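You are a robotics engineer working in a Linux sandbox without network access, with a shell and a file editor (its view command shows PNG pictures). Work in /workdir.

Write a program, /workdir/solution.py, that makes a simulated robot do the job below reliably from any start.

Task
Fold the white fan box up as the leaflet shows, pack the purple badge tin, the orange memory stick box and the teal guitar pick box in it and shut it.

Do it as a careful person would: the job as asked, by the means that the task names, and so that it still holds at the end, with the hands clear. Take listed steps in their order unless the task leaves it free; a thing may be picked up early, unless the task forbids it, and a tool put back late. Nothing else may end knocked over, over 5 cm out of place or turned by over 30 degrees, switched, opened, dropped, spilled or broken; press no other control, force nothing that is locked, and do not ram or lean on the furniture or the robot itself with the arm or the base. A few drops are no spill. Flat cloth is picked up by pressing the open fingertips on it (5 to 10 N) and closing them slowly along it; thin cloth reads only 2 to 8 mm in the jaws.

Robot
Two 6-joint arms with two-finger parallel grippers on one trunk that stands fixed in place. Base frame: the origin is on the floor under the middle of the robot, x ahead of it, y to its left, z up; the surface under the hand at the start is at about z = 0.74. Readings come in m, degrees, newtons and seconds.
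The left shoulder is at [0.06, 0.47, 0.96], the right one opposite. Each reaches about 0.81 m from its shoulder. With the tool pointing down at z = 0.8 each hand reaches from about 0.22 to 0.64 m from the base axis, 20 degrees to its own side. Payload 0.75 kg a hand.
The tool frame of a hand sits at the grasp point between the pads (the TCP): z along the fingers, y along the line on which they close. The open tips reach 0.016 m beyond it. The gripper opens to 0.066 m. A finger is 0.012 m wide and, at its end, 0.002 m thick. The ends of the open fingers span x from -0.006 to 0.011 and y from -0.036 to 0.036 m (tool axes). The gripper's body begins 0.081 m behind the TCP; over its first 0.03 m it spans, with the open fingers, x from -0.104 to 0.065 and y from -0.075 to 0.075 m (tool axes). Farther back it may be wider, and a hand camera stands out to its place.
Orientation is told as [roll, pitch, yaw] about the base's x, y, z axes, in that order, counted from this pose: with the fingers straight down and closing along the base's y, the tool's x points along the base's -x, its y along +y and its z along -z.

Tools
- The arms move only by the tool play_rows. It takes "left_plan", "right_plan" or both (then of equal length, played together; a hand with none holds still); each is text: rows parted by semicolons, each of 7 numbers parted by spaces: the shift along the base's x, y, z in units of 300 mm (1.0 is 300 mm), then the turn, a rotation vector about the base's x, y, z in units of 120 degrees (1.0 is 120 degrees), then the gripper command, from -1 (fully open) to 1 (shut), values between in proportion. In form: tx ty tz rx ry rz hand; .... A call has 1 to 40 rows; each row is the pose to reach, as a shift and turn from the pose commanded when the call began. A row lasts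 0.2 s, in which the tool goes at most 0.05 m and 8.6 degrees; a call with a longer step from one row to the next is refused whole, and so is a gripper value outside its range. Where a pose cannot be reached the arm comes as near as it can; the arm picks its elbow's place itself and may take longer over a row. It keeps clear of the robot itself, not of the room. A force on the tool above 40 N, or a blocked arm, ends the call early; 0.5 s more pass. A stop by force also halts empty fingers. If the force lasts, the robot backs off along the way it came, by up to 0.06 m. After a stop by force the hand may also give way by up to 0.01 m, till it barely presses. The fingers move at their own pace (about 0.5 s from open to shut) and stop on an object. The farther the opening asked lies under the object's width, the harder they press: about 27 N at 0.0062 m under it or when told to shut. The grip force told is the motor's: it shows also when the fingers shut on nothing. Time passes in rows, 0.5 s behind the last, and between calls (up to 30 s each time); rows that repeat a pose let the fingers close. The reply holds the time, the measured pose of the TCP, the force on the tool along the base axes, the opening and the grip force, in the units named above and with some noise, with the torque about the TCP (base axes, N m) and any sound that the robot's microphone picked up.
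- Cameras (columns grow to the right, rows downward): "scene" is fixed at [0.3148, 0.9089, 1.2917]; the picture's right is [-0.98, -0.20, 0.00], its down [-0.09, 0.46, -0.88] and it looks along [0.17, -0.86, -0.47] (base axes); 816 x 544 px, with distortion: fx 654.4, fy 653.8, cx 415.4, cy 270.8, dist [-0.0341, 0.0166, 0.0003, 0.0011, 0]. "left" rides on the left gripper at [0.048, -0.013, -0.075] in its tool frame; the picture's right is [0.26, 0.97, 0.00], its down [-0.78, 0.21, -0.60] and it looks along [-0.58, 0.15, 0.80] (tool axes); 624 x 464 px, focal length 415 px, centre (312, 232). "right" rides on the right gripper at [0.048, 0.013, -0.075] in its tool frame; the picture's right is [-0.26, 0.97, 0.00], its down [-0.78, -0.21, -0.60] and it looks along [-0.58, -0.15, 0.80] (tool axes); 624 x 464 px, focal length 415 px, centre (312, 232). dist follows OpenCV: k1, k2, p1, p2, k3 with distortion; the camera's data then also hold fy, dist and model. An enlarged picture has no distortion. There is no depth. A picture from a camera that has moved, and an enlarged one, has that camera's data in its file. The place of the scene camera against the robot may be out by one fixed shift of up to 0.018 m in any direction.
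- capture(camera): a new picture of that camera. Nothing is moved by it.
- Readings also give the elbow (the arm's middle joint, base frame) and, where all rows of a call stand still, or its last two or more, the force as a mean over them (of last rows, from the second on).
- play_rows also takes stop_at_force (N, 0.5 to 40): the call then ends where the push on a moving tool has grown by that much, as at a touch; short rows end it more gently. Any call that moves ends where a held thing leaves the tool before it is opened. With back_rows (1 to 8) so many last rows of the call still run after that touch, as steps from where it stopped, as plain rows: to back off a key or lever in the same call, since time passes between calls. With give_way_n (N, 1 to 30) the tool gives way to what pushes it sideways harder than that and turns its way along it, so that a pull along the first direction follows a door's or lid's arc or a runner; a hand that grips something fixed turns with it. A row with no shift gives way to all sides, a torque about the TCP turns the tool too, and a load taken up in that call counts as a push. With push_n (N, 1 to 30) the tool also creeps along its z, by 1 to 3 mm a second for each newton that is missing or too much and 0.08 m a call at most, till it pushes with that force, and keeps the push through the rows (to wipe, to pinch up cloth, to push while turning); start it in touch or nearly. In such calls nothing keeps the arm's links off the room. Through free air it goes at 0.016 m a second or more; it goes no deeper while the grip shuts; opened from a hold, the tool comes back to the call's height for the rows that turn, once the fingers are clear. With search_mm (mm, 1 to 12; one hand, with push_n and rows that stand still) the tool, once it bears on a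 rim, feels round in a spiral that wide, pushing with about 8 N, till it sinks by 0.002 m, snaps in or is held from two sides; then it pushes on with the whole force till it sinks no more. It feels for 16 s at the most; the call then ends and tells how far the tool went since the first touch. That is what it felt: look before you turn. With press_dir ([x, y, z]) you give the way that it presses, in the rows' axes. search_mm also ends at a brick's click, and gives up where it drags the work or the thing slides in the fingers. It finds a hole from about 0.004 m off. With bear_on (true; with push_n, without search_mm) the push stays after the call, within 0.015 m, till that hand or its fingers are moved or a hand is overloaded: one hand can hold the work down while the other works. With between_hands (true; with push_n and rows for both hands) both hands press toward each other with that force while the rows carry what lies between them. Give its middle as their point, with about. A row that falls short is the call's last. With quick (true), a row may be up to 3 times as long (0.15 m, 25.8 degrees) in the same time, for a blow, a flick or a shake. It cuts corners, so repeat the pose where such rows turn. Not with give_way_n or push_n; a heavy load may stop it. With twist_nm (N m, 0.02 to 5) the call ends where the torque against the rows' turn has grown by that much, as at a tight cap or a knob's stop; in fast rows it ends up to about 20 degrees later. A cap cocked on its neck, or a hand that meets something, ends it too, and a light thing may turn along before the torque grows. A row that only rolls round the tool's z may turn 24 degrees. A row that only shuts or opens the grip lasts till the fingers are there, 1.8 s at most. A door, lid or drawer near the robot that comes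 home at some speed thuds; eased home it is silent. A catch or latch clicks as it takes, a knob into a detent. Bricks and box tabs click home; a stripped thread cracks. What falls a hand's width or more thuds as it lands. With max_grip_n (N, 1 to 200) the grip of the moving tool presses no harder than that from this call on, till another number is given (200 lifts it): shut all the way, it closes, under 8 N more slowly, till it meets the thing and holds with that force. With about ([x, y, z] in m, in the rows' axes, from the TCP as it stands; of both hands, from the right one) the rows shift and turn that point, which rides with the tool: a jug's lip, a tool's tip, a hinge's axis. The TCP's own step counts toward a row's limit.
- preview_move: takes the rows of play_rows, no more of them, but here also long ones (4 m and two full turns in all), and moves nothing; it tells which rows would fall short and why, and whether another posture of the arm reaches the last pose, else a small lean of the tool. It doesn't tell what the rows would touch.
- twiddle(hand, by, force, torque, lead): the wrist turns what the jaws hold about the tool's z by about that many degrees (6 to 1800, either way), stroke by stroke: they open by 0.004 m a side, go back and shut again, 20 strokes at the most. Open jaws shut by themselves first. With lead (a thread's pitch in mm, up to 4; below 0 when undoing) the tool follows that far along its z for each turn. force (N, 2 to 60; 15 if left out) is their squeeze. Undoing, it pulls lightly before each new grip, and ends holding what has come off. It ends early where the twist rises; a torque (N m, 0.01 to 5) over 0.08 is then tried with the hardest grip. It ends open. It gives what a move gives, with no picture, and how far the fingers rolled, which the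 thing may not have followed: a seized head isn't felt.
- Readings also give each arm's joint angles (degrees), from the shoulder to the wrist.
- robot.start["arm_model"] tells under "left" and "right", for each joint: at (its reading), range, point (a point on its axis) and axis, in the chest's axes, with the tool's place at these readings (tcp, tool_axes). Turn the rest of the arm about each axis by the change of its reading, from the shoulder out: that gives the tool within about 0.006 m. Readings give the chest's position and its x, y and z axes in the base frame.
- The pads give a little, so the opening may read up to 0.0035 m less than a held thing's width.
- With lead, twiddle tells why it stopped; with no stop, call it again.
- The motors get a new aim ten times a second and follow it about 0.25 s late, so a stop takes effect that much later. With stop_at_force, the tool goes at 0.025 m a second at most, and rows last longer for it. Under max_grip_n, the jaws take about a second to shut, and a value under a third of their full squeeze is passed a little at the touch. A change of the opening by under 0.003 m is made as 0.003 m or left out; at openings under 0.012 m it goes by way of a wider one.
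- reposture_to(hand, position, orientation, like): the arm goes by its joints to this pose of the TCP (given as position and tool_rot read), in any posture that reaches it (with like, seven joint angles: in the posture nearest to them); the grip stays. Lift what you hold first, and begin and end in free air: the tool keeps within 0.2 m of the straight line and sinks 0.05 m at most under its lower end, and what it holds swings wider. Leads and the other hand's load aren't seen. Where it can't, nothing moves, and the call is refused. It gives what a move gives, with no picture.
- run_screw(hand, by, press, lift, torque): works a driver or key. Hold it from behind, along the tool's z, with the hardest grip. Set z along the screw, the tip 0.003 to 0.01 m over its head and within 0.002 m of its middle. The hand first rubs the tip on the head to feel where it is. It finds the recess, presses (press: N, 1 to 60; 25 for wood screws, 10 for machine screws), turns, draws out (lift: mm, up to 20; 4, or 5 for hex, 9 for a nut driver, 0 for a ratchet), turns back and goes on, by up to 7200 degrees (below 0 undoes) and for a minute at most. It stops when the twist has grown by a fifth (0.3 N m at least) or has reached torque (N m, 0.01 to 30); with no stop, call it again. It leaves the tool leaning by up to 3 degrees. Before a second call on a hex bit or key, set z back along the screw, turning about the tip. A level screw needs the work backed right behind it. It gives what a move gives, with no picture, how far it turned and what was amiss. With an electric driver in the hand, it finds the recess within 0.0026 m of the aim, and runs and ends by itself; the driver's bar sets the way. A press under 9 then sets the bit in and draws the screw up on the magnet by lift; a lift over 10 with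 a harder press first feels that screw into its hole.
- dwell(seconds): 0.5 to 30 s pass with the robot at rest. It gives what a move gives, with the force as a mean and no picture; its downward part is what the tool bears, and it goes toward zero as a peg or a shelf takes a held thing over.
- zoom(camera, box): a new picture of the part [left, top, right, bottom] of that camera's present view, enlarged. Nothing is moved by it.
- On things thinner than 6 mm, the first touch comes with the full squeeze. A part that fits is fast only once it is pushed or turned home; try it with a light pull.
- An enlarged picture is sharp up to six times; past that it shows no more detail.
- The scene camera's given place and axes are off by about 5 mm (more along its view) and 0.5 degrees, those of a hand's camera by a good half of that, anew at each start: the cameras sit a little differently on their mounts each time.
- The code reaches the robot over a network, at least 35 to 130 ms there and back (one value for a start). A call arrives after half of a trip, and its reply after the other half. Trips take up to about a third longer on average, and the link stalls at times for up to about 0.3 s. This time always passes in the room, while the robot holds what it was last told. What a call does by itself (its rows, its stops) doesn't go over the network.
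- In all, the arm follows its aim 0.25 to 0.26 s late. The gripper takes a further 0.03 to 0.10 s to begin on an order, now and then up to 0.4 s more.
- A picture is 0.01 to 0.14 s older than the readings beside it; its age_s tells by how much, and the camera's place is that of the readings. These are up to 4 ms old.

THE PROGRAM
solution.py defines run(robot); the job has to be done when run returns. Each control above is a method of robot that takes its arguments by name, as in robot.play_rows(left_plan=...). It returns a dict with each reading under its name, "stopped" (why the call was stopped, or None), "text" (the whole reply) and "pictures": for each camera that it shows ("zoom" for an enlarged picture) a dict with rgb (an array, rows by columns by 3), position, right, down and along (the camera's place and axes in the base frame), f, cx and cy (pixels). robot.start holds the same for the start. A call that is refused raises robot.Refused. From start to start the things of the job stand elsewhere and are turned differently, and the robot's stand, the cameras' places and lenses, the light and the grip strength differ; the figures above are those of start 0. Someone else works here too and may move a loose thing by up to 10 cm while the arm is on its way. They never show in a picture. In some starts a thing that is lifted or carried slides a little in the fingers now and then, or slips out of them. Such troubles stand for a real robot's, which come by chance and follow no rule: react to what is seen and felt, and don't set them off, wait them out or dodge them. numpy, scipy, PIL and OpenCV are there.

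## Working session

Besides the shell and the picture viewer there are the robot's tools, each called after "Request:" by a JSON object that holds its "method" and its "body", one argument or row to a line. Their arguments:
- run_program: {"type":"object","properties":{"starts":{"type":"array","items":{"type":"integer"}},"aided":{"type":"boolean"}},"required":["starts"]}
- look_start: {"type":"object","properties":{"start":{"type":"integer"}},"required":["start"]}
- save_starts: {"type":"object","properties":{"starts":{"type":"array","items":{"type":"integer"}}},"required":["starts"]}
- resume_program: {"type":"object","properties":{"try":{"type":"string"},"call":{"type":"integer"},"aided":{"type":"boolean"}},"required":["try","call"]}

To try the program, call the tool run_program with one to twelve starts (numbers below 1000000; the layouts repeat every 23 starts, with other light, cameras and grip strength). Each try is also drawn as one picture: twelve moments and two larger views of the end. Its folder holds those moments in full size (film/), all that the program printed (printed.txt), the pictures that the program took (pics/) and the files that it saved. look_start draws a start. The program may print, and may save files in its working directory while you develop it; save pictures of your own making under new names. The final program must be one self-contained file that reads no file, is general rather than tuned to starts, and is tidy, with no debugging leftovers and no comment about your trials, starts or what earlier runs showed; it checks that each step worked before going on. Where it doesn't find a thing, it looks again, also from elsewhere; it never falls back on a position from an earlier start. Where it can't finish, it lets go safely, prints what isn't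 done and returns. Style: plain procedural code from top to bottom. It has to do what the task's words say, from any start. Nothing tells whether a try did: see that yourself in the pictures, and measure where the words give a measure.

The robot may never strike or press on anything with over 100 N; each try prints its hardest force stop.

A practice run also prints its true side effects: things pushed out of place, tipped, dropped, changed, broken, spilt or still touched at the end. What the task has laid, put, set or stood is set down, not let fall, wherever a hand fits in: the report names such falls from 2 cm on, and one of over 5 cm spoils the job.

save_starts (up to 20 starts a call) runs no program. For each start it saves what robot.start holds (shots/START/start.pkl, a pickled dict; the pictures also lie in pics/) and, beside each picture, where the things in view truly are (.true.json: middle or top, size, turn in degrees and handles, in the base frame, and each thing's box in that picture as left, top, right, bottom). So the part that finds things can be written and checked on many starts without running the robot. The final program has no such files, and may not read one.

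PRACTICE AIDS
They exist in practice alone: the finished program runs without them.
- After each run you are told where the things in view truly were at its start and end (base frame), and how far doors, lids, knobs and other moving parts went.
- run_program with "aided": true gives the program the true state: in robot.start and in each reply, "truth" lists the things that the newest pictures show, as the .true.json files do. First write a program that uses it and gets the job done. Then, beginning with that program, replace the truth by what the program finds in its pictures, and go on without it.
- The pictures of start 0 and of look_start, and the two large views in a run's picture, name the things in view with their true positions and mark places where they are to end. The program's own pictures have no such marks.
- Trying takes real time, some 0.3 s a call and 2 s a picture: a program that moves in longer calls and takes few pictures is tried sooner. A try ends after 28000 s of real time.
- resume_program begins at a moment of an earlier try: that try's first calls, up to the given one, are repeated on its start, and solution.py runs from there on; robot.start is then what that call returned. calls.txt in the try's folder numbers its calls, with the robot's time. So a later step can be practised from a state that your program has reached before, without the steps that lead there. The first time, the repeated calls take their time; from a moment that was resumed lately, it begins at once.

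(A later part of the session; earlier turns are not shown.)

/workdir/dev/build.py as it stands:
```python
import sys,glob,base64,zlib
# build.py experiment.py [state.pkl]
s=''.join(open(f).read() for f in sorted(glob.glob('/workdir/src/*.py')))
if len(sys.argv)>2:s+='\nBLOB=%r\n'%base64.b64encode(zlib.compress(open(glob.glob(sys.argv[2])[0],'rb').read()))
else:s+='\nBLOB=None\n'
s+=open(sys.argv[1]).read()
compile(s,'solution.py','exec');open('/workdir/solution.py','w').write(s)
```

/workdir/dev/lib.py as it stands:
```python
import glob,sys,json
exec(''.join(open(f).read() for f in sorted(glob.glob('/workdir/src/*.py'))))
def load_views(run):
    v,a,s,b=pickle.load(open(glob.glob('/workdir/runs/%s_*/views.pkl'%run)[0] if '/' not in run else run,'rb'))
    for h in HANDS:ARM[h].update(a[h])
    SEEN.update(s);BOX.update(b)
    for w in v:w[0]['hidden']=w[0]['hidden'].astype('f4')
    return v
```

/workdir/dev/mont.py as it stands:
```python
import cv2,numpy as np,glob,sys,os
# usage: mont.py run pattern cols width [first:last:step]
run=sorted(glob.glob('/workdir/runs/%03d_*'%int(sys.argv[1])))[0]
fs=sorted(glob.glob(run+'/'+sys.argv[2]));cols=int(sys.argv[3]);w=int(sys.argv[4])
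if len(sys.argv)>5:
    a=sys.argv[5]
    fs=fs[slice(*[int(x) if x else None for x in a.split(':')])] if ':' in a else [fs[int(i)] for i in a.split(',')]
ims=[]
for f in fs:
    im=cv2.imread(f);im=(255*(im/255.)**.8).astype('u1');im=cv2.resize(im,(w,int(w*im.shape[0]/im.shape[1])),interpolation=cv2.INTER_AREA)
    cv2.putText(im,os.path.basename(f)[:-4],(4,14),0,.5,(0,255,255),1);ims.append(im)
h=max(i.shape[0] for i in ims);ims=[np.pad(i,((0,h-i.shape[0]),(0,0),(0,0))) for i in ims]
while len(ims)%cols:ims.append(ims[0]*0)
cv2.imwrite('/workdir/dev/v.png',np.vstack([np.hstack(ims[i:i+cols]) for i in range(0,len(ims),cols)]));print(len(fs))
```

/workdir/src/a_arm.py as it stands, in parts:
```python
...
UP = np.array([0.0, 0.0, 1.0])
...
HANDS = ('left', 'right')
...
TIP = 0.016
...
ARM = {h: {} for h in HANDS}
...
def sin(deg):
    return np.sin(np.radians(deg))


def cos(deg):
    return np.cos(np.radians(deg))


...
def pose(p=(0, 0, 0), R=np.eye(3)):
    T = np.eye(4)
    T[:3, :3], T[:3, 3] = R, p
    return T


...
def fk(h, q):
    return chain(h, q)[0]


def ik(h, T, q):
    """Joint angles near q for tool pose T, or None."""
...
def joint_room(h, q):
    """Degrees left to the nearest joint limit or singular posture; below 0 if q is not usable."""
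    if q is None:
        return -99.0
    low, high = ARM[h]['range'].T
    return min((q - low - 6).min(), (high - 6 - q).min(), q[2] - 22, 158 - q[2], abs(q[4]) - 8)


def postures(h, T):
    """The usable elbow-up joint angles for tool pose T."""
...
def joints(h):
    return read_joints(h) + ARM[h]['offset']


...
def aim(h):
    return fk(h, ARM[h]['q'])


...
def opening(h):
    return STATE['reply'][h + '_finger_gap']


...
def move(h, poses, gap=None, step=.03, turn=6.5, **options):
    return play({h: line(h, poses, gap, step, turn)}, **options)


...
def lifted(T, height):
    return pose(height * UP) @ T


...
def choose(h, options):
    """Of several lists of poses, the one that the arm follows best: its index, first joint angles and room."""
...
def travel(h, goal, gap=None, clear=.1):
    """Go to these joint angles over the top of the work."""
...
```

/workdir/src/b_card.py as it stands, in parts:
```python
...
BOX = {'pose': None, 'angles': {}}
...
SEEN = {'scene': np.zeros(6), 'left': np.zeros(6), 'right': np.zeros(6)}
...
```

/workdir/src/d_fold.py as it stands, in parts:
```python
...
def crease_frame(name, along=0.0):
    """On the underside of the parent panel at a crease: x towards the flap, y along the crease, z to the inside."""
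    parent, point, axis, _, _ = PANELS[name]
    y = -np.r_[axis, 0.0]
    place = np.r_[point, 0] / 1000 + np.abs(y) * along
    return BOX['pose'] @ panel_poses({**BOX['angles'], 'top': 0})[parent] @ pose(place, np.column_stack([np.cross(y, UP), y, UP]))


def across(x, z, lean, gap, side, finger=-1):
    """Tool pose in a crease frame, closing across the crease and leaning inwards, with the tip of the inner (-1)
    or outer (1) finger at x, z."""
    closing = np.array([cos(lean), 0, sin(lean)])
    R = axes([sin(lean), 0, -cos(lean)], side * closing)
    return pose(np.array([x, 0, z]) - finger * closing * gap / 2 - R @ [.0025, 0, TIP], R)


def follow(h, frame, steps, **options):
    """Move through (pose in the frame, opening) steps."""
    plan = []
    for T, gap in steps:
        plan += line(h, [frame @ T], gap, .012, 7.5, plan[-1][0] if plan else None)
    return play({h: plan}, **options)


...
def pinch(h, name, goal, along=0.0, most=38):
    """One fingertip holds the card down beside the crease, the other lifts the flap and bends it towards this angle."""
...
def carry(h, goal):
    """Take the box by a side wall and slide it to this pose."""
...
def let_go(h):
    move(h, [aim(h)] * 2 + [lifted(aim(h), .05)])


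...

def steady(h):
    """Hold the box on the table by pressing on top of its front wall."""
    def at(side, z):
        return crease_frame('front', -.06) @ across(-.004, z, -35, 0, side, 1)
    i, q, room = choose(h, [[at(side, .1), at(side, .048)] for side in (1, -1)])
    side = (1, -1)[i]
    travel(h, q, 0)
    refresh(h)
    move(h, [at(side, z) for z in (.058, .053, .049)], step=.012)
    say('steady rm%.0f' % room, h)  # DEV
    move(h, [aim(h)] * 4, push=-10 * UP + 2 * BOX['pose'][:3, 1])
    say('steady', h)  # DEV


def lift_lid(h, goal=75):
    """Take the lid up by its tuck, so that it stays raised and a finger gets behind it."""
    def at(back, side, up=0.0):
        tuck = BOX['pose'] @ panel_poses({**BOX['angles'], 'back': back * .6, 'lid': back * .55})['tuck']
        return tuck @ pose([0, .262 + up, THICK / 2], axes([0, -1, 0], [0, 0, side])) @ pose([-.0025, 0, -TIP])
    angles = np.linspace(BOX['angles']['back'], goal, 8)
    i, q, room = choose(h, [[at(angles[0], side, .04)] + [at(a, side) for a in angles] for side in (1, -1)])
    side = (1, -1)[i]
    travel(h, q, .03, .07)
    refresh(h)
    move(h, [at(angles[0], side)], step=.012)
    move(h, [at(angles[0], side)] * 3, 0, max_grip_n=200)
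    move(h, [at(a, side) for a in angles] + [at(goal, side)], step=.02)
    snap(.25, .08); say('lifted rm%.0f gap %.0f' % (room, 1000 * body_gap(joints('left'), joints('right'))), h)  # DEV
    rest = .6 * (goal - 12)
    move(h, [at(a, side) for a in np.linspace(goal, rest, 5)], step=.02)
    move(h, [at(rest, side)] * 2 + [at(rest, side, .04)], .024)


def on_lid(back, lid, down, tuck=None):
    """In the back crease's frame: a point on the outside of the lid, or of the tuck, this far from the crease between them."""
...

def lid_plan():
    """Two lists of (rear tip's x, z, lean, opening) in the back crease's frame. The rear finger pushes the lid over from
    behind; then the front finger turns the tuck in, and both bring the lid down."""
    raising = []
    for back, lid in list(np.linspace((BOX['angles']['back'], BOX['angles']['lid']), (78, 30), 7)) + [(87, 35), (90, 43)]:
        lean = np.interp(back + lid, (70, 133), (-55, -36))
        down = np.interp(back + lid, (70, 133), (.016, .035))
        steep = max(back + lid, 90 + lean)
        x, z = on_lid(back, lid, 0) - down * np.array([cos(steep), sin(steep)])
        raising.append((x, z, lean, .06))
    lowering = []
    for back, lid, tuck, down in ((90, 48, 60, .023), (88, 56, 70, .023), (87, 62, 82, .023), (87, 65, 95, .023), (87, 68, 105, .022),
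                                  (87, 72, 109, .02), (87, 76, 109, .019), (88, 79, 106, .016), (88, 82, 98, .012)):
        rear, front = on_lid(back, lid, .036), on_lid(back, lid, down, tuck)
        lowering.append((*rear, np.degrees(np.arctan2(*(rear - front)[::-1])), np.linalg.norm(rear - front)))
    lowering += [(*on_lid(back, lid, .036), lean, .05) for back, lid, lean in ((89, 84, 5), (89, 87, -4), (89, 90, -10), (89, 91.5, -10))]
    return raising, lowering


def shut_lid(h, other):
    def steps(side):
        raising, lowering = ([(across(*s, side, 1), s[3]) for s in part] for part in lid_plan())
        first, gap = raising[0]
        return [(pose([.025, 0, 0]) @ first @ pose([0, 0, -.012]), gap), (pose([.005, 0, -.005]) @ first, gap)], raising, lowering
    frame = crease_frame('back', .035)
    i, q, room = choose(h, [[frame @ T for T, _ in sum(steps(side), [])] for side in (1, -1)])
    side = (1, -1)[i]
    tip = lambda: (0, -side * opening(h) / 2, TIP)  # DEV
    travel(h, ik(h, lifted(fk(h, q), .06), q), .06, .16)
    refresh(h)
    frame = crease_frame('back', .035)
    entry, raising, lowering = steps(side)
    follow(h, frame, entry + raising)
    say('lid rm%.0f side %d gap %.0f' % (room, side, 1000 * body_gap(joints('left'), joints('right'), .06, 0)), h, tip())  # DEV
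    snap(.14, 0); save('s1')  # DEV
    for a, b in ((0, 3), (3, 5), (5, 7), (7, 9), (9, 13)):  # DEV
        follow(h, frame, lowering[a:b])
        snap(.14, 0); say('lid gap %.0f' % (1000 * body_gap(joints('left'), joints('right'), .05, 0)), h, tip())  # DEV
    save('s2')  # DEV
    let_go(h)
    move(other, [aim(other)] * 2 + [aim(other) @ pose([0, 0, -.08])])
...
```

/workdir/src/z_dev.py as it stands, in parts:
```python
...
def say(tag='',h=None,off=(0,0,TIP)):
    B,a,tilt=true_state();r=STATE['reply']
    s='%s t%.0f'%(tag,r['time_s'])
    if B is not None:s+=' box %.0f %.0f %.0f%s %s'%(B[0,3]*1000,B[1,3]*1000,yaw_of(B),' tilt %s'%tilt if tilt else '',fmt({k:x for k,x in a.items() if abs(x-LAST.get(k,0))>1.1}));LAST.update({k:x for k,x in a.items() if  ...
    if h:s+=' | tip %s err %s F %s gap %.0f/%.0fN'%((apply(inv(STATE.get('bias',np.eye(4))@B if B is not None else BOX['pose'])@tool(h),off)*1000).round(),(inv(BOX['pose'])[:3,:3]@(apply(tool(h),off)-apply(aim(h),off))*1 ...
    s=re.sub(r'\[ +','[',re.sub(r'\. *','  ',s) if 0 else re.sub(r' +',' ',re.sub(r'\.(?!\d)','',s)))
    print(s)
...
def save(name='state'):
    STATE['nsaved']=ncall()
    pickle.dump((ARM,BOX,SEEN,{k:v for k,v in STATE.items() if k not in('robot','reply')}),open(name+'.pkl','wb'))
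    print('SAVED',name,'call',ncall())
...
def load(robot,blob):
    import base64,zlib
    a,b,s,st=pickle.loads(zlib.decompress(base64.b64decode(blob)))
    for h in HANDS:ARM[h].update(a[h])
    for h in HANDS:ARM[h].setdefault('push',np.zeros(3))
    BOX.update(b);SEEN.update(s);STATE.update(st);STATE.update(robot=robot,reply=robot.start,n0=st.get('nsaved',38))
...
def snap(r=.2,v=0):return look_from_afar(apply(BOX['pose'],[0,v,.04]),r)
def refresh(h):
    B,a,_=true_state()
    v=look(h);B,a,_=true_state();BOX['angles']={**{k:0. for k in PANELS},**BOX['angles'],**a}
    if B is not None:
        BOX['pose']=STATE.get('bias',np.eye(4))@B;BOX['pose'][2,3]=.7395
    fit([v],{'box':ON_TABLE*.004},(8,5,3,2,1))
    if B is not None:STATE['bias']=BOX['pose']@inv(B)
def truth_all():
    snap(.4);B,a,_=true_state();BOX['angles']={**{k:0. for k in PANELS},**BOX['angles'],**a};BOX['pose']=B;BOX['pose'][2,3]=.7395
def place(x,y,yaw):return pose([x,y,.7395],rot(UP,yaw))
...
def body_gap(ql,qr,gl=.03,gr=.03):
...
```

View /workdir/dev/v.png

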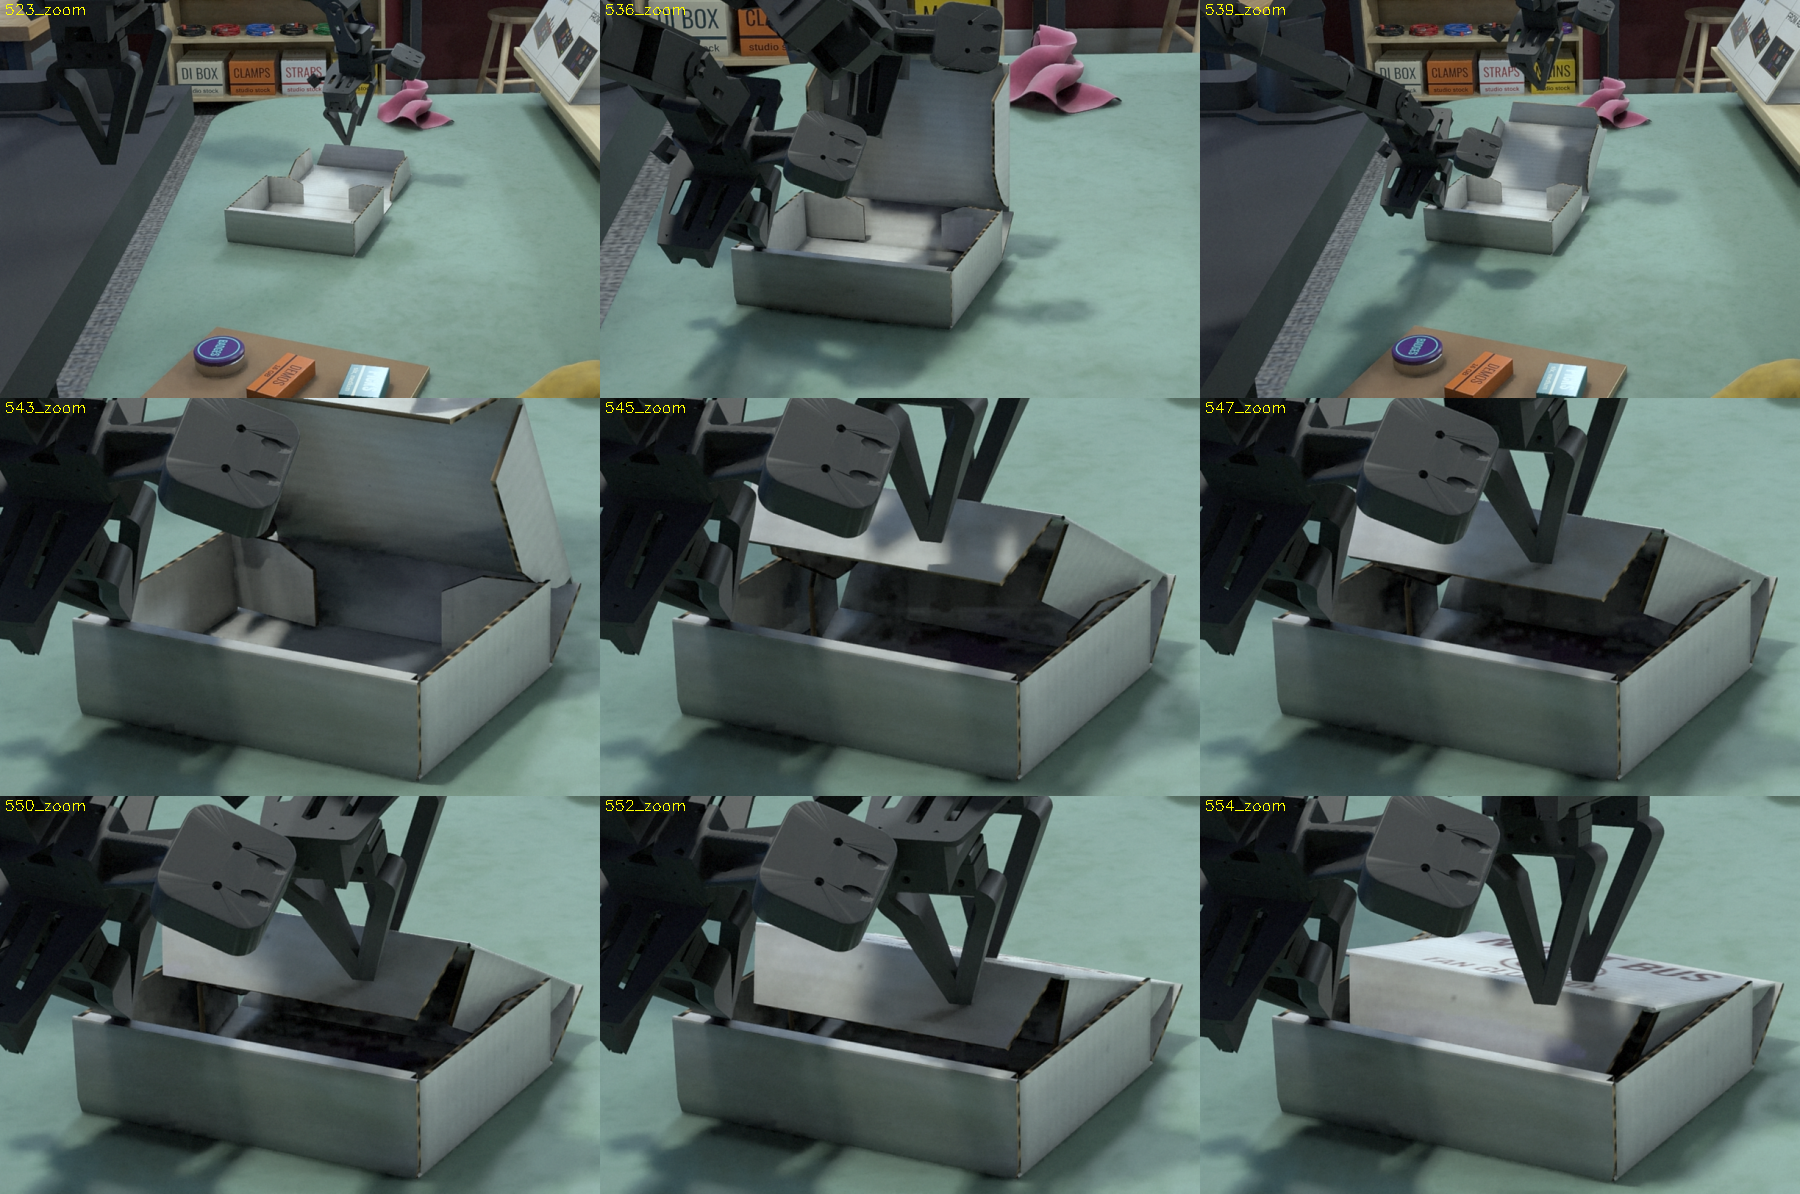

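```bash
cd /workdir && python3 - <<'E'
s=open('src/d_fold.py').read()
i=s.index('def lid_plan():')
s=s[:i]+'''def lid_plan():
    """Lists of (u, rear tip's x, z, lean, opening) in the back crease's frame. The fingertips push the lid up and slide down
    to the back wall; one keeps that upright while the other bends the lid; then one holds the lid and the other turns the tuck in."""
    raising = []
    for back, lid in np.linspace((BOX['angles']['back'], BOX['angles']['lid']), (50, 42), 5):
        steep = max(back + lid, 60)
        raising.append((0, *(on_lid(back, lid, 0) - .02 * np.array([cos(steep), sin(steep)])), -55, 0))
    raising += [(0, x, z, -55, 0) for x, z in ((.016, .1), (.008, .06), (.004, .044), (.003, .034))]
    bending = [(0, .0015, .034, lean, gap) for lean, gap in zip(np.linspace(-55, -40, 7), np.linspace(.012, .063, 7))]
    bending += [(.005, .003, .05, -28, .063)]
    bending += [(u, *on_lid(90, 59, down), lean, .063) for u, down, lean in ((.015, .115, -31), (.025, .08, -34), (.04, .036, -38))]
    lowering = []
    for back, lid, tuck, down in ((90, 59, 62, .025), (88, 61, 72, .024), (87, 63, 83, .023), (87, 65, 95, .023), (87, 68, 105, .022),
                                  (87, 72, 109, .02), (87, 76, 109, .019), (88, 79, 106, .016), (88, 82, 98, .012)):
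        rear, front = on_lid(back, lid, .036), on_lid(back, lid, down, tuck)
        lowering.append((.04, *rear, np.degrees(np.arctan2(*(rear - front)[::-1])), np.linalg.norm(rear - front)))
    lowering += [(.04, *on_lid(back, lid, .036), lean, .05) for back, lid, lean in ((89, 84, 5), (89, 87, -4), (89, 90, -10), (89, 91.5, -10))]
    return raising, bending, lowering


def shut_lid(h, other):
    def steps(side):
        parts = [[(pose([0, -u, 0]) @ across(*s, side, 1), s[3]) for u, *s in part] for part in lid_plan()]
        first, gap = parts[0][0]
        return [(pose([.03, 0, 0]) @ first @ pose([0, 0, -.012]), gap), (pose([.008, 0, -.006]) @ first, gap)], *parts
    frame = crease_frame('back')
    i, q, room = choose(h, [[frame @ T for T, _ in sum(steps(side), [])] for side in (1, -1)])
    side = (1, -1)[i]
    tip = lambda: (0, side * opening(h) / 2, TIP)  # DEV
    travel(h, ik(h, lifted(fk(h, q), .06), q), 0, .16)
    refresh(h)
    frame = crease_frame('back')
    entry, raising, bending, lowering = steps(side)
    for part in (entry + raising[:5], raising[5:], bending[:7], bending[7:]):  # DEV
        follow(h, frame, part, max_grip_n=200)
        snap(.14, 0); say('lid rm%.0f side %d gap %.0f' % (room, side, 1000 * body_gap(joints('left'), joints('right'), .06, 0)), h, tip())  # DEV
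    save('s1')  # DEV
    for a, b in ((0, 3), (3, 5), (5, 7), (7, 9), (9, 13)):  # DEV
        follow(h, frame, lowering[a:b])
        snap(.14, 0); say('lid gap %.0f' % (1000 * body_gap(joints('left'), joints('right'), .05, 0)), h, tip())  # DEV
    save('s2')  # DEV
    let_go(h)
    move(other, [aim(other)] * 2 + [aim(other) @ pose([0, 0, -.08])])
    snap(.14, 0); say('free', h)  # DEV
'''
s=s.replace("crease_frame('front', -.06) @ across(-.004, z, -35, 0, side, 1)","crease_frame('front', -.05) @ across(-.003, z, -50, 0, side, 1)")
s=s.replace("push=-10 * UP + 2 * BOX['pose'][:3, 1])","push=-12 * UP + BOX['pose'][:3, 1])")
s=s.replace("def lift_lid(h, goal=75):","def lift_lid(h, goal=85):").replace("'back': back * .6, 'lid': back * .55","'back': back * .68, 'lid': back * .45")
open('src/d_fold.py','w').write(s)
E
cat > dev/t.py <<'E'
exec(open('dev/lib.py').read())
a,b,s,st=pickle.load(open('runs/060_start19/s0.pkl','rb'))
for h in HANDS:ARM[h].update(a[h])
BOX.update(b);SEEN.update(s)
print(BOX['angles'])
def at(side,z):return crease_frame('front', -.05) @ across(-.003, z, -50, 0, side, 1)
i,qr,room=choose('right',[[at(s,.048)] for s in (1,-1)]);print(i,room,fk('right',qr)[:3,0]@BOX['pose'][:3,:3])
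for side in (1,-1):
  parts=[[(pose([0,-u,0])@across(*s,side,1),s) for u,*s in part] for part in lid_plan()]
  f=crease_frame('back')
  try:i,q,room=choose('left',[[f@T for T,_ in sum(parts,[])]])
  except Stuck:print('no',side);continue
  print(side,room)
  for T,s in sum(parts,[]):
    q=ik('left',f@T,q);print(np.array(s)*[1000,1000,1,1000],round(joint_room('left',q)),round(1000*body_gap(q,qr,s[3],0)),(fk('left',q)[:3,0]@BOX['pose'][:3,0]).round())
E
python3 dev/t.py
```

```text
{'floor': np.float64(0.0), 'front': 90.4, 'top': 88.4, 'inner': 90.7, 'back': np.float64(0.0), 'lid': 20.9, 'tuck': 69.9, 'sideL': 89.3, 'front_earL': 89.9, 'back_earL': 83.2, 'wingL': 93.5, 'sideR': 89.2, 'front_earR': np.float64(89.6), 'back_earR': np.float64(83.3), 'wingR': 93.1}Traceback (most recent call last):
  File "/workdir/dev/t.py", line 7, in <module>
    i,qr,room=choose('right',[[at(s,.048)] for s in (1,-1)]);print(i,room,fk('right',qr)[:3,0]@BOX['pose'][:3,:3])
              ~~~~~~^^^^^^^^^^^^^^^^^^^^^^^^^^^^^^^^^^^^^^^^
  File "<string>", line 349, in choose
Stuck: the right arm does not reach
```

```bash
cd /workdir && cat > dev/t2.py <<'E'
exec(open('dev/lib.py').read())
a,b,s,st=pickle.load(open('runs/060_start19/s0.pkl','rb'))
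for h in HANDS:ARM[h].update(a[h])
BOX.update(b);SEEN.update(s)
print(ARM['right']['range'])
for P in ((.385,.185,-18),(.385,.15,-18),(.40,.15,-5),(.40,.15,-35),(.40,.12,-18)):
  BOX['pose']=place(*P);print(P)
  for lean in (-30,-35,-40,-45,-50,-55):
    T=crease_frame('front', -.05) @ across(-.003, .048, lean, 0, 1, 1);T2=crease_frame('front', -.05) @ across(-.003, .048, lean, 0, -1, 1)
    print(lean,[(q.round(),round(joint_room('right',q))) for q in postures('right',T)+postures('right',T2)][:2])
E
python3 dev/t2.py
```

```text
[[-175.  175.]
 [-104.   70.]
 [   2.  178.]
 [-175.  175.]
 [-105.  126.]
 [-175.  175.]]
(0.385, 0.185, -18)
-30 [(array([ 66.,  53.,  60.,   5.,  37., -99.]), 11), (array([66., 53., 60.,  5., 37., 81.]), 11)]
-35 [(array([  66.,   51.,   67.,    7.,   28., -101.]), 13), (array([66., 51., 66.,  8., 28., 78.]), 13)]
-40 [(array([  66.,   49.,   72.,   12.,   19., -106.]), 11), (array([  66.,   49.,   72., -168.,  -19.,   74.]), 1)]
-45 [(array([  66.,   48.,   77.,   24.,   10., -118.]), 2), (array([  66.,   48.,   77., -156.,  -10.,   62.]), 2)]
-50 []
-55 [(array([ 66.,  48.,  85., -34.,  -9., -60.]), 1), (array([ 66.,  48.,  85., 146.,   9., 120.]), 1)]
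(0.385, 0.15, -18)
-30 [(array([  65.,   47.,   73.,    7.,   31., -102.]), 17), (array([64., 47., 73.,  8., 31., 77.]), 17)]
-35 [(array([  65.,   45.,   78.,   11.,   22., -106.]), 14), (array([  65.,   45.,   78., -169.,  -22.,   74.]), 0)]
-40 [(array([  64.,   44.,   83.,   21.,   14., -116.]), 6), (array([  64.,   44.,   83., -159.,  -14.,   64.]), 6)]
-45 []
-50 []
-55 [(array([ 64.,  44.,  94., -28., -14., -68.]), 6), (array([ 64.,  44.,  94., 152.,  14., 112.]), 6)]
(0.4, 0.15, -5)
-30 [(array([  59.,   48.,   70.,   22.,   36., -131.]), 16), (array([  59.,   48.,   70., -158.,  -36.,   49.]), 11)]
-35 [(array([  58.,   46.,   76.,   31.,   30., -141.]), 18), (array([  58.,   46.,   76., -149.,  -30.,   39.]), 18)]
-40 [(array([  57.,   46.,   80.,   46.,   25., -155.]), 14), (array([  57.,   46.,   80., -134.,  -25.,   25.]), 17)]
-45 [(array([  57.,   45.,   84., -115.,  -22.,    6.]), 14), (array([56., 46., 83., 64., 22.,  6.]), 14)]
-50 [(array([ 56.,  45.,  87.,  87.,  22., 164.]), 5), (array([ 56.,  45.,  87., -93., -22., -16.]), 14)]
-55 [(array([ 55.,  46.,  90., 105.,  25., 145.]), 17), (array([ 55.,  46.,  90., -75., -25., -35.]), 17)]
(0.4, 0.15, -35)
-30 [(array([ 69.,  52.,  63., -12.,  37., -69.]), 12), (array([ 69.,  52.,  63., 168., -37., 111.]), 1)]
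-35 [(array([ 69.,  49.,  69., -18.,  28., -63.]), 15), (array([ 69.,  49.,  69., 162., -28., 117.]), 7)]
-40 [(array([ 70.,  48.,  75., -28.,  20., -52.]), 12), (array([ 70.,  48.,  75., 152., -20., 128.]), 12)]
-45 [(array([ 70.,  47.,  79., -49.,  14., -31.]), 6), (array([ 70.,  47.,  79., 131., -14., 149.]), 6)]
-50 [(array([ 70.,  47.,  83., -87.,  12.,   7.]), 4), (array([ 70.,  47.,  84.,  92., -11.,   8.]), 3)]
-55 [(array([  71.,   47.,   86., -120.,   15.,   40.]), 7), (array([  71.,   47.,   86.,   60.,  -15., -140.]), 7)]
(0.4, 0.12, -18)
-30 [(array([  62.,   43.,   80.,   11.,   28., -108.]), 20), (array([61., 43., 80., 12., 28., 70.]), 20)]
-35 [(array([  62.,   42.,   85.,   18.,   20., -116.]), 12), (array([  62.,   42.,   85., -162.,  -20.,   64.]), 7)]
-40 [(array([  61.,   41.,   90.,   35.,   12., -133.]), 4), (array([  61.,   41.,   90., -145.,  -12.,   47.]), 4)]
-45 [(array([60., 41., 93., 79.,  9.,  3.]), 1)]
-50 [(array([ 61.,  41.,  97., 129.,  11., 133.]), 3), (array([ 61.,  41.,  97., -51., -11., -47.]), 3)]
-55 [(array([ 60.,  42.,  99., 148.,  18., 114.]), 10), (array([ 60.,  42.,  99., -32., -18., -66.]), 10)]
```

```bash
cd /workdir && sed -i "s/across(-.003, z, -50, 0, side, 1)/across(-.003, z, -38, 0, side, 1)/" src/d_fold.py dev/t.py && sed -i "s/^print(BOX\['angles'\])/BOX['angles']['back']=28/" dev/t.py && python3 dev/t.py
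```

```text
1 14.165487335391646 [-1.  0. -0.]
1 20.932234460575756
[115.25 100.95 -55.     0.  ] 27 255 -1.0
[ 93.66 118.94 -55.     0.  ] 30 234 -1.0
[ 72.71 131.31 -55.     0.  ] 33 211 -1.0
[ 50.21 139.79 -55.     0.  ] 35 187 -1.0
[ 26.78 144.21 -55.     0.  ] 36 163 -1.0
[ 16. 100. -55.   0.] 31 159 -1.0
[  8.  60. -55.   0.] 25 145 -1.0
[  4.  44. -55.   0.] 23 140 -1.0
[  3.  34. -55.   0.] 22 140 -1.0
[  1.5  34.  -55.   12. ] 23 131 -1.0
[  1.5  34.  -52.5  20.5] 24 126 -1.0
[  1.5  34.  -50.   29. ] 26 120 -1.0
[  1.5  34.  -47.5  37.5] 28 114 -1.0
[  1.5  34.  -45.   46. ] 29 108 -1.0
[  1.5  34.  -42.5  54.5] 30 101 -1.0
[  1.5  34.  -40.   63. ] 32 94 -1.0
[  3.  50. -28.  63.] 36 91 -1.0
[-10.46  54.73 -31.    63.  ] 34 81 -1.0
[-40.46  72.76 -34.    63.  ] 34 54 -1.0
[-78.17  95.42 -38.    63.  ] 33 39 -1.0
[-78.17  95.42  -6.01  54.13] 31 20 -1.0
[-76.6   95.39  -2.98  50.8 ] 30 17 -1.0
[-76.65  93.99   0.93  46.97] 29 11 -1.0
[-78.25  91.2    6.67  43.15] 27 1 -1.0
[-80.47  86.92  11.08  39.29] 25 1 -1.0
[-83.08  81.04  13.07  37.31] 23 1 -1.0
[-85.27  75.    15.57  37.06] 21 1 -1.0
[-87.82  68.85  14.63  37.28] 21 1 -1.0
[-88.86  64.14  10.78  38.31] 22 0 -1.0
[-90.44  59.41   5.    50.  ] 23 1 -1.0
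[-90.98  54.61  -4.    50.  ] 26 2 -1.0
[-91.27  49.8  -10.    50.  ] 27 13 -1.0
[-91.32  47.39 -10.    50.  ] 26 13 -1.0
no -1
```

```bash
cd /workdir && sed -i "s/for s in (1,-1)\]);print(i/for s in (1,)]);print(i/" dev/t.py && python3 dev/t.py | sed -n '1,2p;20,40p'; sed -i "s/crease_frame('front', -.05)/crease_frame('front', -.06)/; s/(.04, \*/(.05, */g; s/(.04, .036, -38)/(.05, .036, -38)/; s/(.025, .08, -34)/(.03, .08, -34)/" src/d_fold.py dev/t.py;  python3 dev/t.py | sed -n '1,2p;20,40p'
```

```text
0 13.962381331800145 [ 1. -0.  0.]
1 20.932234460575756
[-10.46  54.73 -31.    63.  ] 34 82 -1.0
[-40.46  72.76 -34.    63.  ] 34 56 -1.0
[-78.17  95.42 -38.    63.  ] 33 41 -1.0
[-78.17  95.42  -6.01  54.13] 31 20 -1.0
[-76.6   95.39  -2.98  50.8 ] 30 17 -1.0
[-76.65  93.99   0.93  46.97] 29 11 -1.0
[-78.25  91.2    6.67  43.15] 27 1 -1.0
[-80.47  86.92  11.08  39.29] 25 1 -1.0
[-83.08  81.04  13.07  37.31] 23 1 -1.0
[-85.27  75.    15.57  37.06] 21 1 -1.0
[-87.82  68.85  14.63  37.28] 21 1 -1.0
[-88.86  64.14  10.78  38.31] 22 0 -1.0
[-90.44  59.41   5.    50.  ] 23 1 -1.0
[-90.98  54.61  -4.    50.  ] 26 2 -1.0
[-91.27  49.8  -10.    50.  ] 27 11 -1.0
[-91.32  47.39 -10.    50.  ] 26 12 -1.0
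no -1
0 13.66244225407462 [ 1. -0.  0.]
1 19.192983692362056
[-10.46  54.73 -31.    63.  ] 34 83 -1.0
[-40.46  72.76 -34.    63.  ] 33 63 -1.0
[-78.17  95.42 -38.    63.  ] 32 53 -1.0
[-78.17  95.42  -6.01  54.13] 29 27 -1.0
[-76.6   95.39  -2.98  50.8 ] 28 25 -1.0
[-76.65  93.99   0.93  46.97] 27 21 -1.0
[-78.25  91.2    6.67  43.15] 25 18 -1.0
[-80.47  86.92  11.08  39.29] 23 16 -1.0
[-83.08  81.04  13.07  37.31] 21 15 -1.0
[-85.27  75.    15.57  37.06] 20 16 -1.0
[-87.82  68.85  14.63  37.28] 19 15 -1.0
[-88.86  64.14  10.78  38.31] 20 17 -1.0
[-90.44  59.41   5.    50.  ] 22 16 -1.0
[-90.98  54.61  -4.    50.  ] 24 15 -1.0
[-91.27  49.8  -10.    50.  ] 25 17 -1.0
[-91.32  47.39 -10.    50.  ] 25 18 -1.0
no -1
```

```bash
cd /workdir && python3 - <<'E'
s=open('src/d_fold.py').read()
i=s.index('def steady(h):');j=s.index('def lift_lid')
s=s[:i]+'''def steady(h):
    """Hold the box on the table by pressing on top of its front wall."""
    def at(z):
        return crease_frame('front', -.06) @ across(-.003, z, -38, 0, 1, 1)
    _, q, room = choose(h, [[at(.1), at(.048)]])
    travel(h, q, 0)
    refresh(h)
    move(h, [at(z) for z in (.058, .053, .049)], step=.012)
    move(h, [aim(h)] * 4, push=-12 * UP + BOX['pose'][:3, 1])
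    say('steady rm%.0f' % room, h)  # DEV


'''+s[j:]
s=s.replace("""    move(h, [at(rest, side)] * 2 + [at(rest, side, .04)], .024)
""","""    move(h, [at(rest, side)] * 2 + [at(rest, side, .04)], .024)
    BOX['angles']['back'] = 28  # DEV
""")
open('src/d_fold.py','w').write(s)
E
cat > dev/e20.py <<'E'
def main(robot):
    h='left';truth_all()
    carry(h,place(.385,.185,-18));truth_all()
    for i in range(4):
        if BOX['angles']['tuck']>45:break
        pinch(h,'tuck',85,most=30);truth_all()
    say('tuck');save('s3')
    steady('right');lift_lid(h);truth_all();say('up');save('s0')
    shut_lid(h,'right');truth_all();say('end')
E
python3 dev/build.py dev/e20.py 'runs/056_*/s0.pkl'
```

```text
(no output)
```

Request:
{"method": "resume_program", "body": {
  "try": "runs/056_start19",
  "call": 429,
  "aided": true
}}

```text
start 19: the program ran to its end; ended at 724 s after 68 calls; force stops 0; side effects: fan box lid is still touched; picture: runs/061_start19/film.png
truly, at the start (base frame, m): white fan box middle [0.355, 0.093, 0.741], turned -80.0 degrees; purple badge tin middle [0.318, -0.175, 0.758], turned -101.0 degrees; white fan box inside top [0.357, 0.094, 0.743], turned -80.0 degrees; orange memory stick box middle [0.382, -0.223, 0.757], turned -120.0 degrees; teal guitar pick box middle [0.46, -0.239, 0.757], turned -104.0 degrees; white fan box front wall middle [0.265, 0.078, 0.741], turned to -0.0 degrees (shut 90.0, open 0.0); white fan box left side middle [0.337, 0.201, 0.741], turned to 0.0 degrees (shut 90.0, open 0.0); white fan box back wall middle [0.446, 0.109, 0.741], turned to -0.0 degrees (shut 90.0, open 0.0); white fan box wall top middle [0.239, 0.074, 0.741], turned to -0.0 degrees (shut 90.0, open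 0.0); white fan box left front ear middle [0.244, 0.185, 0.741], turned to -0.0 degrees (shut 90.0, open 0.0); white fan box right side middle [0.373, -0.014, 0.741], turned to 0.0 degrees (shut 90.0, open 0.0); white fan box inner wall middle [0.214, 0.069, 0.741], turned to -0.0 degrees (shut 90.0, open 0.0); white fan box left back ear middle [0.427, 0.216, 0.741], turned to 0.0 degrees (shut 90.0, open 0.0); brown goods board middle [0.386, -0.214, 0.744], turned -113.0 degrees; white fan box right front ear middle [0.28, -0.03, 0.741], turned to -0.0 degrees (shut 90.0, open 0.0); white fan box right back ear middle [0.463, 0.001, 0.741], turned to 0.0 degrees (shut 90.0, open 0.0)
truly, at the end (base frame, m): white fan box middle [0.295, 0.041, 0.741], turned -64.0 degrees; purple badge tin middle [0.318, -0.175, 0.758], turned -101.0 degrees; white fan box inside top [0.296, 0.042, 0.743], turned -64.0 degrees; orange memory stick box middle [0.382, -0.223, 0.757], turned -120.0 degrees; teal guitar pick box middle [0.46, -0.239, 0.757], turned -104.0 degrees; white fan box lid middle [0.392, 0.089, 0.83], turned to 55.4 degrees (shut 90.0, open 0.0); white fan box lid flap middle [0.381, 0.084, 0.907], turned to 48.4 degrees (shut 90.0, open 0.0); white fan box left lid wing middle [0.34, 0.156, 0.833], turned to 85.3 degrees (shut 90.0, open 0.0); white fan box left side middle [0.256, 0.119, 0.764], turned to 89.1 degrees (shut 90.0, open 0.0); white fan box left back ear middle [0.329, 0.127, 0.764], turned to 83.6 degrees (shut 90.0, open 0.0); white fan box right lid wing middle [0.413, 0.009, 0.833], turned to 93.0 degrees (shut 90.0, open 0.0); white fan box wall top middle [0.235, 0.012, 0.787], turned to 89.6 degrees (shut 90.0, open 0.0); white fan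 box back wall middle [0.374, 0.08, 0.754], turned to 33.2 degrees (shut 90.0, open 0.0); white fan box inner wall middle [0.239, 0.014, 0.764], turned to 89.5 degrees (shut 90.0, open 0.0); white fan box front wall middle [0.232, 0.01, 0.764], turned to 89.3 degrees (shut 90.0, open 0.0); white fan box right back ear middle [0.383, 0.016, 0.764], turned to 83.8 degrees (shut 90.0, open 0.0)
truly, parts that move: white fan box front wall turns from 90 (shut) to 0 (open) degrees: -0 at the start, -0 to 89.8 on the way, 89.3 at the end; white fan box left side turns from 90 (shut) to 0 (open) degrees: 0 at the start, 0 to 89.8 on the way, 89.1 at the end; white fan box back wall turns from 90 (shut) to 0 (open) degrees: -0 at the start, -1.7 to 70.6 on the way, 33.2 at the end; white fan box wall top turns from 90 (shut) to 0 (open) degrees: -0 at the start, -0 to 89.6 on the way, 89.6 at the end; white fan box left front ear turns from 90 (shut) to 0 (open) degrees: -0 at the start, -0 to -0 on the way, -0 at the end; white fan box right side turns from 90 (shut) to 0 (open) degrees: 0 at the start, 0 to 89.1 on the way, 89.1 at the end; white fan box inner wall turns from 90 (shut) to 0 (open) degrees: -0 at the start, -0 to 90.7 on the way, 89.5 at the end; white fan box left back ear turns from 90 (shut) to 0 (open) degrees: 0 at the start, 0 to 88 on the way, 83.6 at the end
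gripped room 23 t632 box 355 349 -111 sL=90 sR=89 beL=83 beR=83 F=89 T=88 I=91 wL=94 wR=93 | tip [-87 1 19] err [1 1 1] F [-1 4 -4] gap 2/13N
carried t639 box 392 181 -18 | tip [-92 -2 75] err [2 -0 -4] F [-1 0 -3] gap 35/0N
tk 0>58 rm25 an26 (61/9) t651 box 393 182 -18 tk=55 | tip [1 219 2] err [-1 3 0] F [-14 5 30] gap 54/9N
tk 25>85 rm25 an27 (59/8) t665 box 392 180 -18 tk=95 | tip [2 216 3] err [-1 -2 -2] F [-9 3 24] gap 37/0N
tuck t669 box 392 179 -18 tk=48
SAVED s3 call 458
steady rm14 t680 box 392 180 -18 tilt 3 | tip [-62 -68 46] err [-0 -1 0] F [1 5 12] gap 0/26N
lifted rm19 gap 7 t691 box 391 177 -18 beL=88 beR=88 B=70 Lid=24 tk=50 | tip [5 69 182] err [2 3 -1] F [-5 6 4] gap 2/33N
up t695 box 391 177 -18 beL=83 B=28 Lid=8 tk=48
SAVED s0 call 473
lid rm19 side 1 gap 149 t704 box 391 177 -18 feR=90 beL=88 B=68 Lid=16 | tip [2 99 141] err [-1 3 -4] F [7 3 -4] gap 0/26N
lid rm19 side 1 gap 135 t707 box 391 176 -19 B=70 Lid=8 | tip [0 81 30] err [-0 8 -4] F [-4 2 4] gap 0/26N
lid rm19 side 1 gap 111 t709 box 330 43 -26 beL=85 beR=85 T=90 I=90 B=42 | tip [-14 218 31] err [-3 1 -3] F [7 1 -4] gap 63/0N
lid rm19 side 1 gap 61 t712 box 325 31 -41 tilt 6 beL=87 beR=87 B=59 Lid=11 | tip [5 166 84] err [-1 1 -5] F [-8 1 2] gap 63/0N
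SAVED s1 call 483
lid gap 35 t714 box 311 26 -51 B=68 Lid=14 wL=86 tk=62 | tip [-19 182 94] err [1 2 -1] F [-7 4 3] gap 47/0N
lid gap 20 t716 box 311 26 -52 tilt 1 beL=85 beR=85 B=40 Lid=53 tk=85 | tip [-18 180 89] err [3 2 4] F [-8 7 7] gap 39/0N
lid gap 18 t717 box 315 34 -60 beL=83 beR=87 B=11 Lid=94 tk=55 | tip [-35 165 78] err [4 2 2] F [-8 5 7] gap 39/0N
lid gap 19 t718 box 315 34 -60 wL=85 tk=61 | tip [-32 163 68] err [5 3 3] F [11 -3 2] gap 39/0N
lid gap 24 t720 box 297 42 -64 beR=84 B=25 Lid=71 tk=48 | tip [-28 165 44] err [-1 -0 -4] F [4 -2 3] gap 50/0N
SAVED s2 call 493
free t723 box 295 41 -64 B=33 Lid=55 | tip [-11 152 101] err [-0 1 -2] F [-0 0 -3] gap 50/0N
end t723 box 295 41 -64 
SAVED state call 497
```

```bash
cd /workdir && head -8 runs/061_start19/printed.txt;  python3 dev/mont.py 061 'pics/*zoom*.png' 4 480 5:17
```

```text
gripped room 23 t632 box 355 349 -111 sL=90 sR=89 beL=83 beR=83 F=89 T=88 I=91 wL=94 wR=93 | tip [-87 1 19] err [1 1 1] F [-1 4 -4] gap 2/13N
carried t639 box 392 181 -18 | tip [-92 -2 75] err [2 -0 -4] F [-1 0 -3] gap 35/0N
tk 0>58 rm25 an26 (61/9) t651 box 393 182 -18 tk=55 | tip [1 219 2] err [-1 3 0] F [-14 5 30] gap 54/9N
tk 25>85 rm25 an27 (59/8) t665 box 392 180 -18 tk=95 | tip [2 216 3] err [-1 -2 -2] F [-9 3 24] gap 37/0N
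tuck t669 box 392 179 -18 tk=48
SAVED s3 call 458
steady rm14 t680 box 392 180 -18 tilt 3 | tip [-62 -68 46] err [-0 -1 0] F [1 5 12] gap 0/26N
lifted rm19 gap 7 t691 box 391 177 -18 beL=88 beR=88 B=70 Lid=24 tk=50 | tip [5 69 182] err [2 3 -1] F [-5 6 4] gap 2/33N
12
```

View /workdir/dev/v.png

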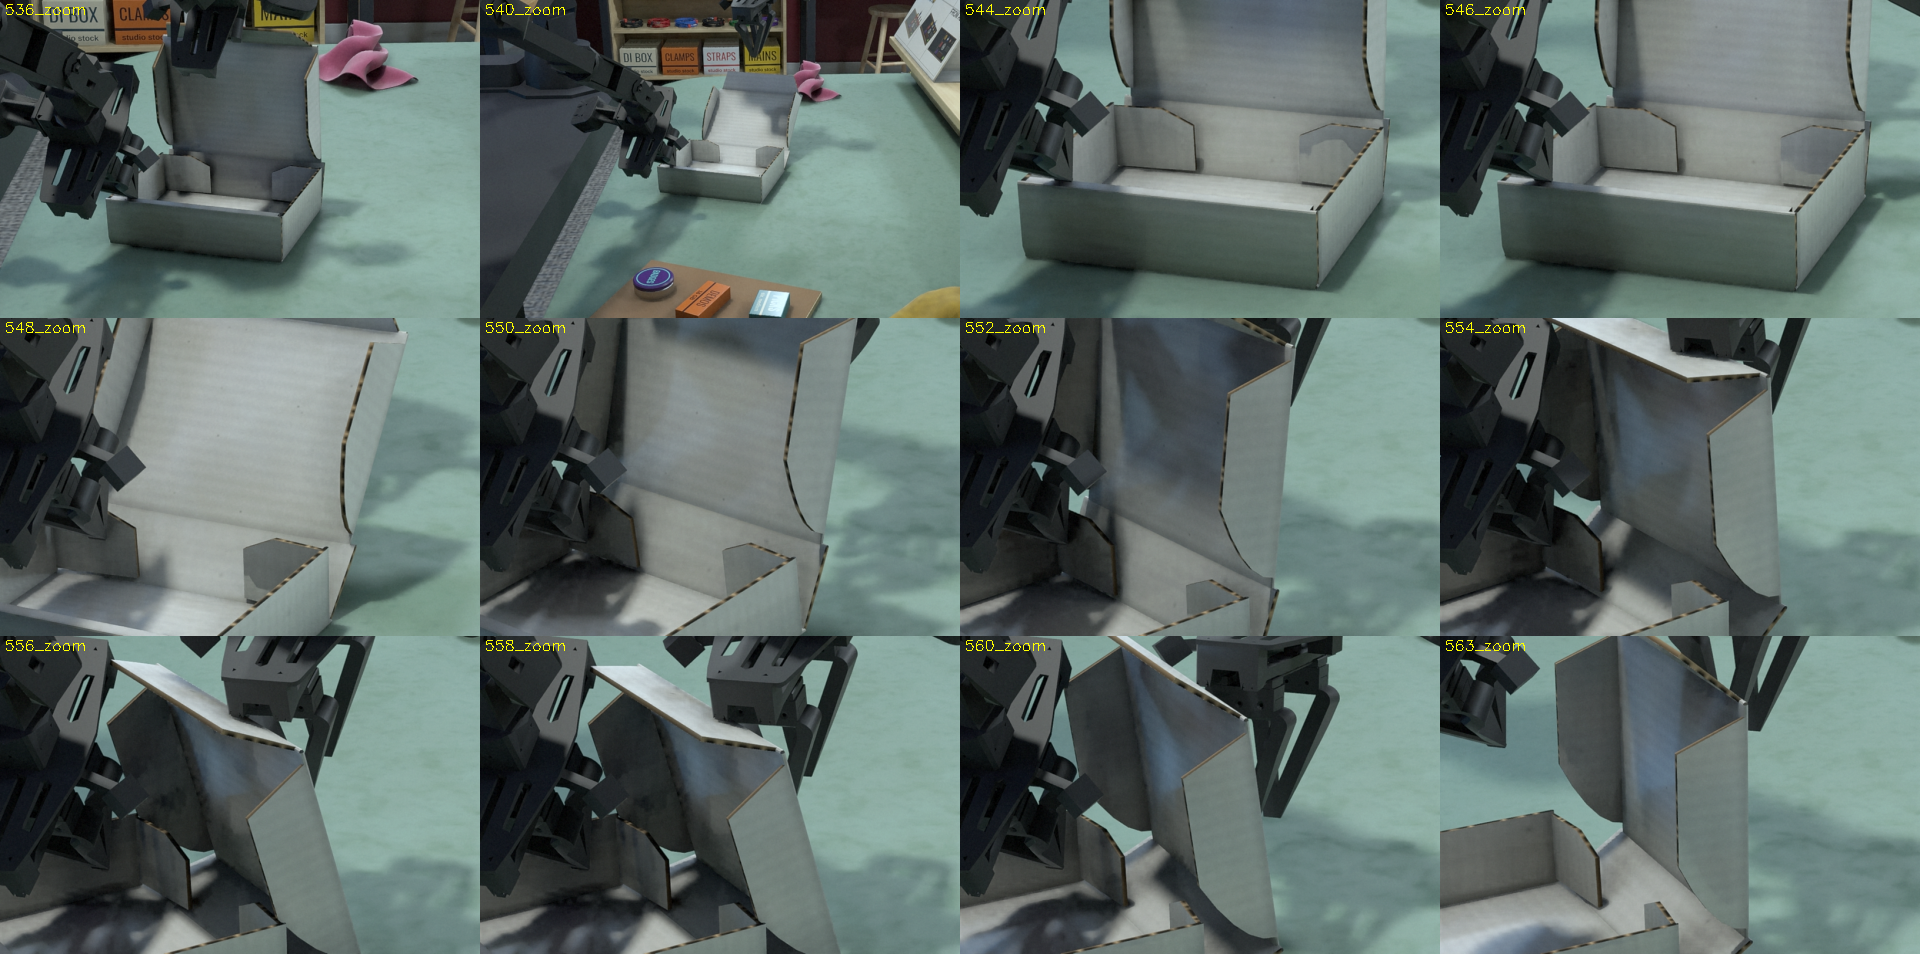

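```bash
cd /workdir && python3 - <<'E'
s=open('src/d_fold.py').read()
i=s.index("    raising += [(0, x, z, -55, 0) for x, z in ((.016");j=s.index("    lowering = []")
s=s[:i]+'''    raising += [(-.02, *on_lid(70, 20, down), -55, 0) for down in (.05, .083)]
    bending = [(-.02, *on_lid(back, lid, .083), lean, 0) for back, lid, lean in
               ((75, 30, -55), (82, 36, -52), (90, 43, -48), (90, 52, -44), (90, 60, -40))]
    bending += [(u, *on_lid(90, 60, down), -38, gap) for u, down, gap in ((0, .07, .02), (.025, .053, .045), (.05, .036, .063))]
'''+s[j:]
s=s.replace("np.linspace((BOX['angles']['back'], BOX['angles']['lid']), (50, 42), 5)","np.linspace((BOX['angles']['back'], BOX['angles']['lid']), (68, 18), 5)")
s=s.replace("raising.append((0, *(on_lid","raising.append((-.02, *(on_lid")
s=s.replace("(entry + raising[:5], raising[5:], bending[:7], bending[7:])","(entry + raising, bending[:3], bending[3:5], bending[5:])")
s=s.replace("across(-.003, z, -38, 0, 1, 1)","across(-.0045, z, -38, .008, 1)").replace("""    _, q, room = choose(h, [[at(.1), at(.048)]])
    travel(h, q, 0)""","""    _, q, room = choose(h, [[at(.1), at(.048)]])
    travel(h, q, .008)""").replace("push=-12 * UP + BOX['pose'][:3, 1])","push=-8 * UP + .5 * BOX['pose'][:3, 1])")
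s=s.replace("    BOX['angles']['back'] = 28  # DEV\n","")
open('src/d_fold.py','w').write(s)
E
cat > dev/e21.py <<'E'
def main(robot):
    h='left';truth_all()
    steady('right');lift_lid(h);truth_all();say('up');save('s0')
    shut_lid(h,'right');truth_all();say('end')
E
python3 dev/build.py dev/e21.py 'runs/061_*/s3.pkl'
```

```text
(no output)
```

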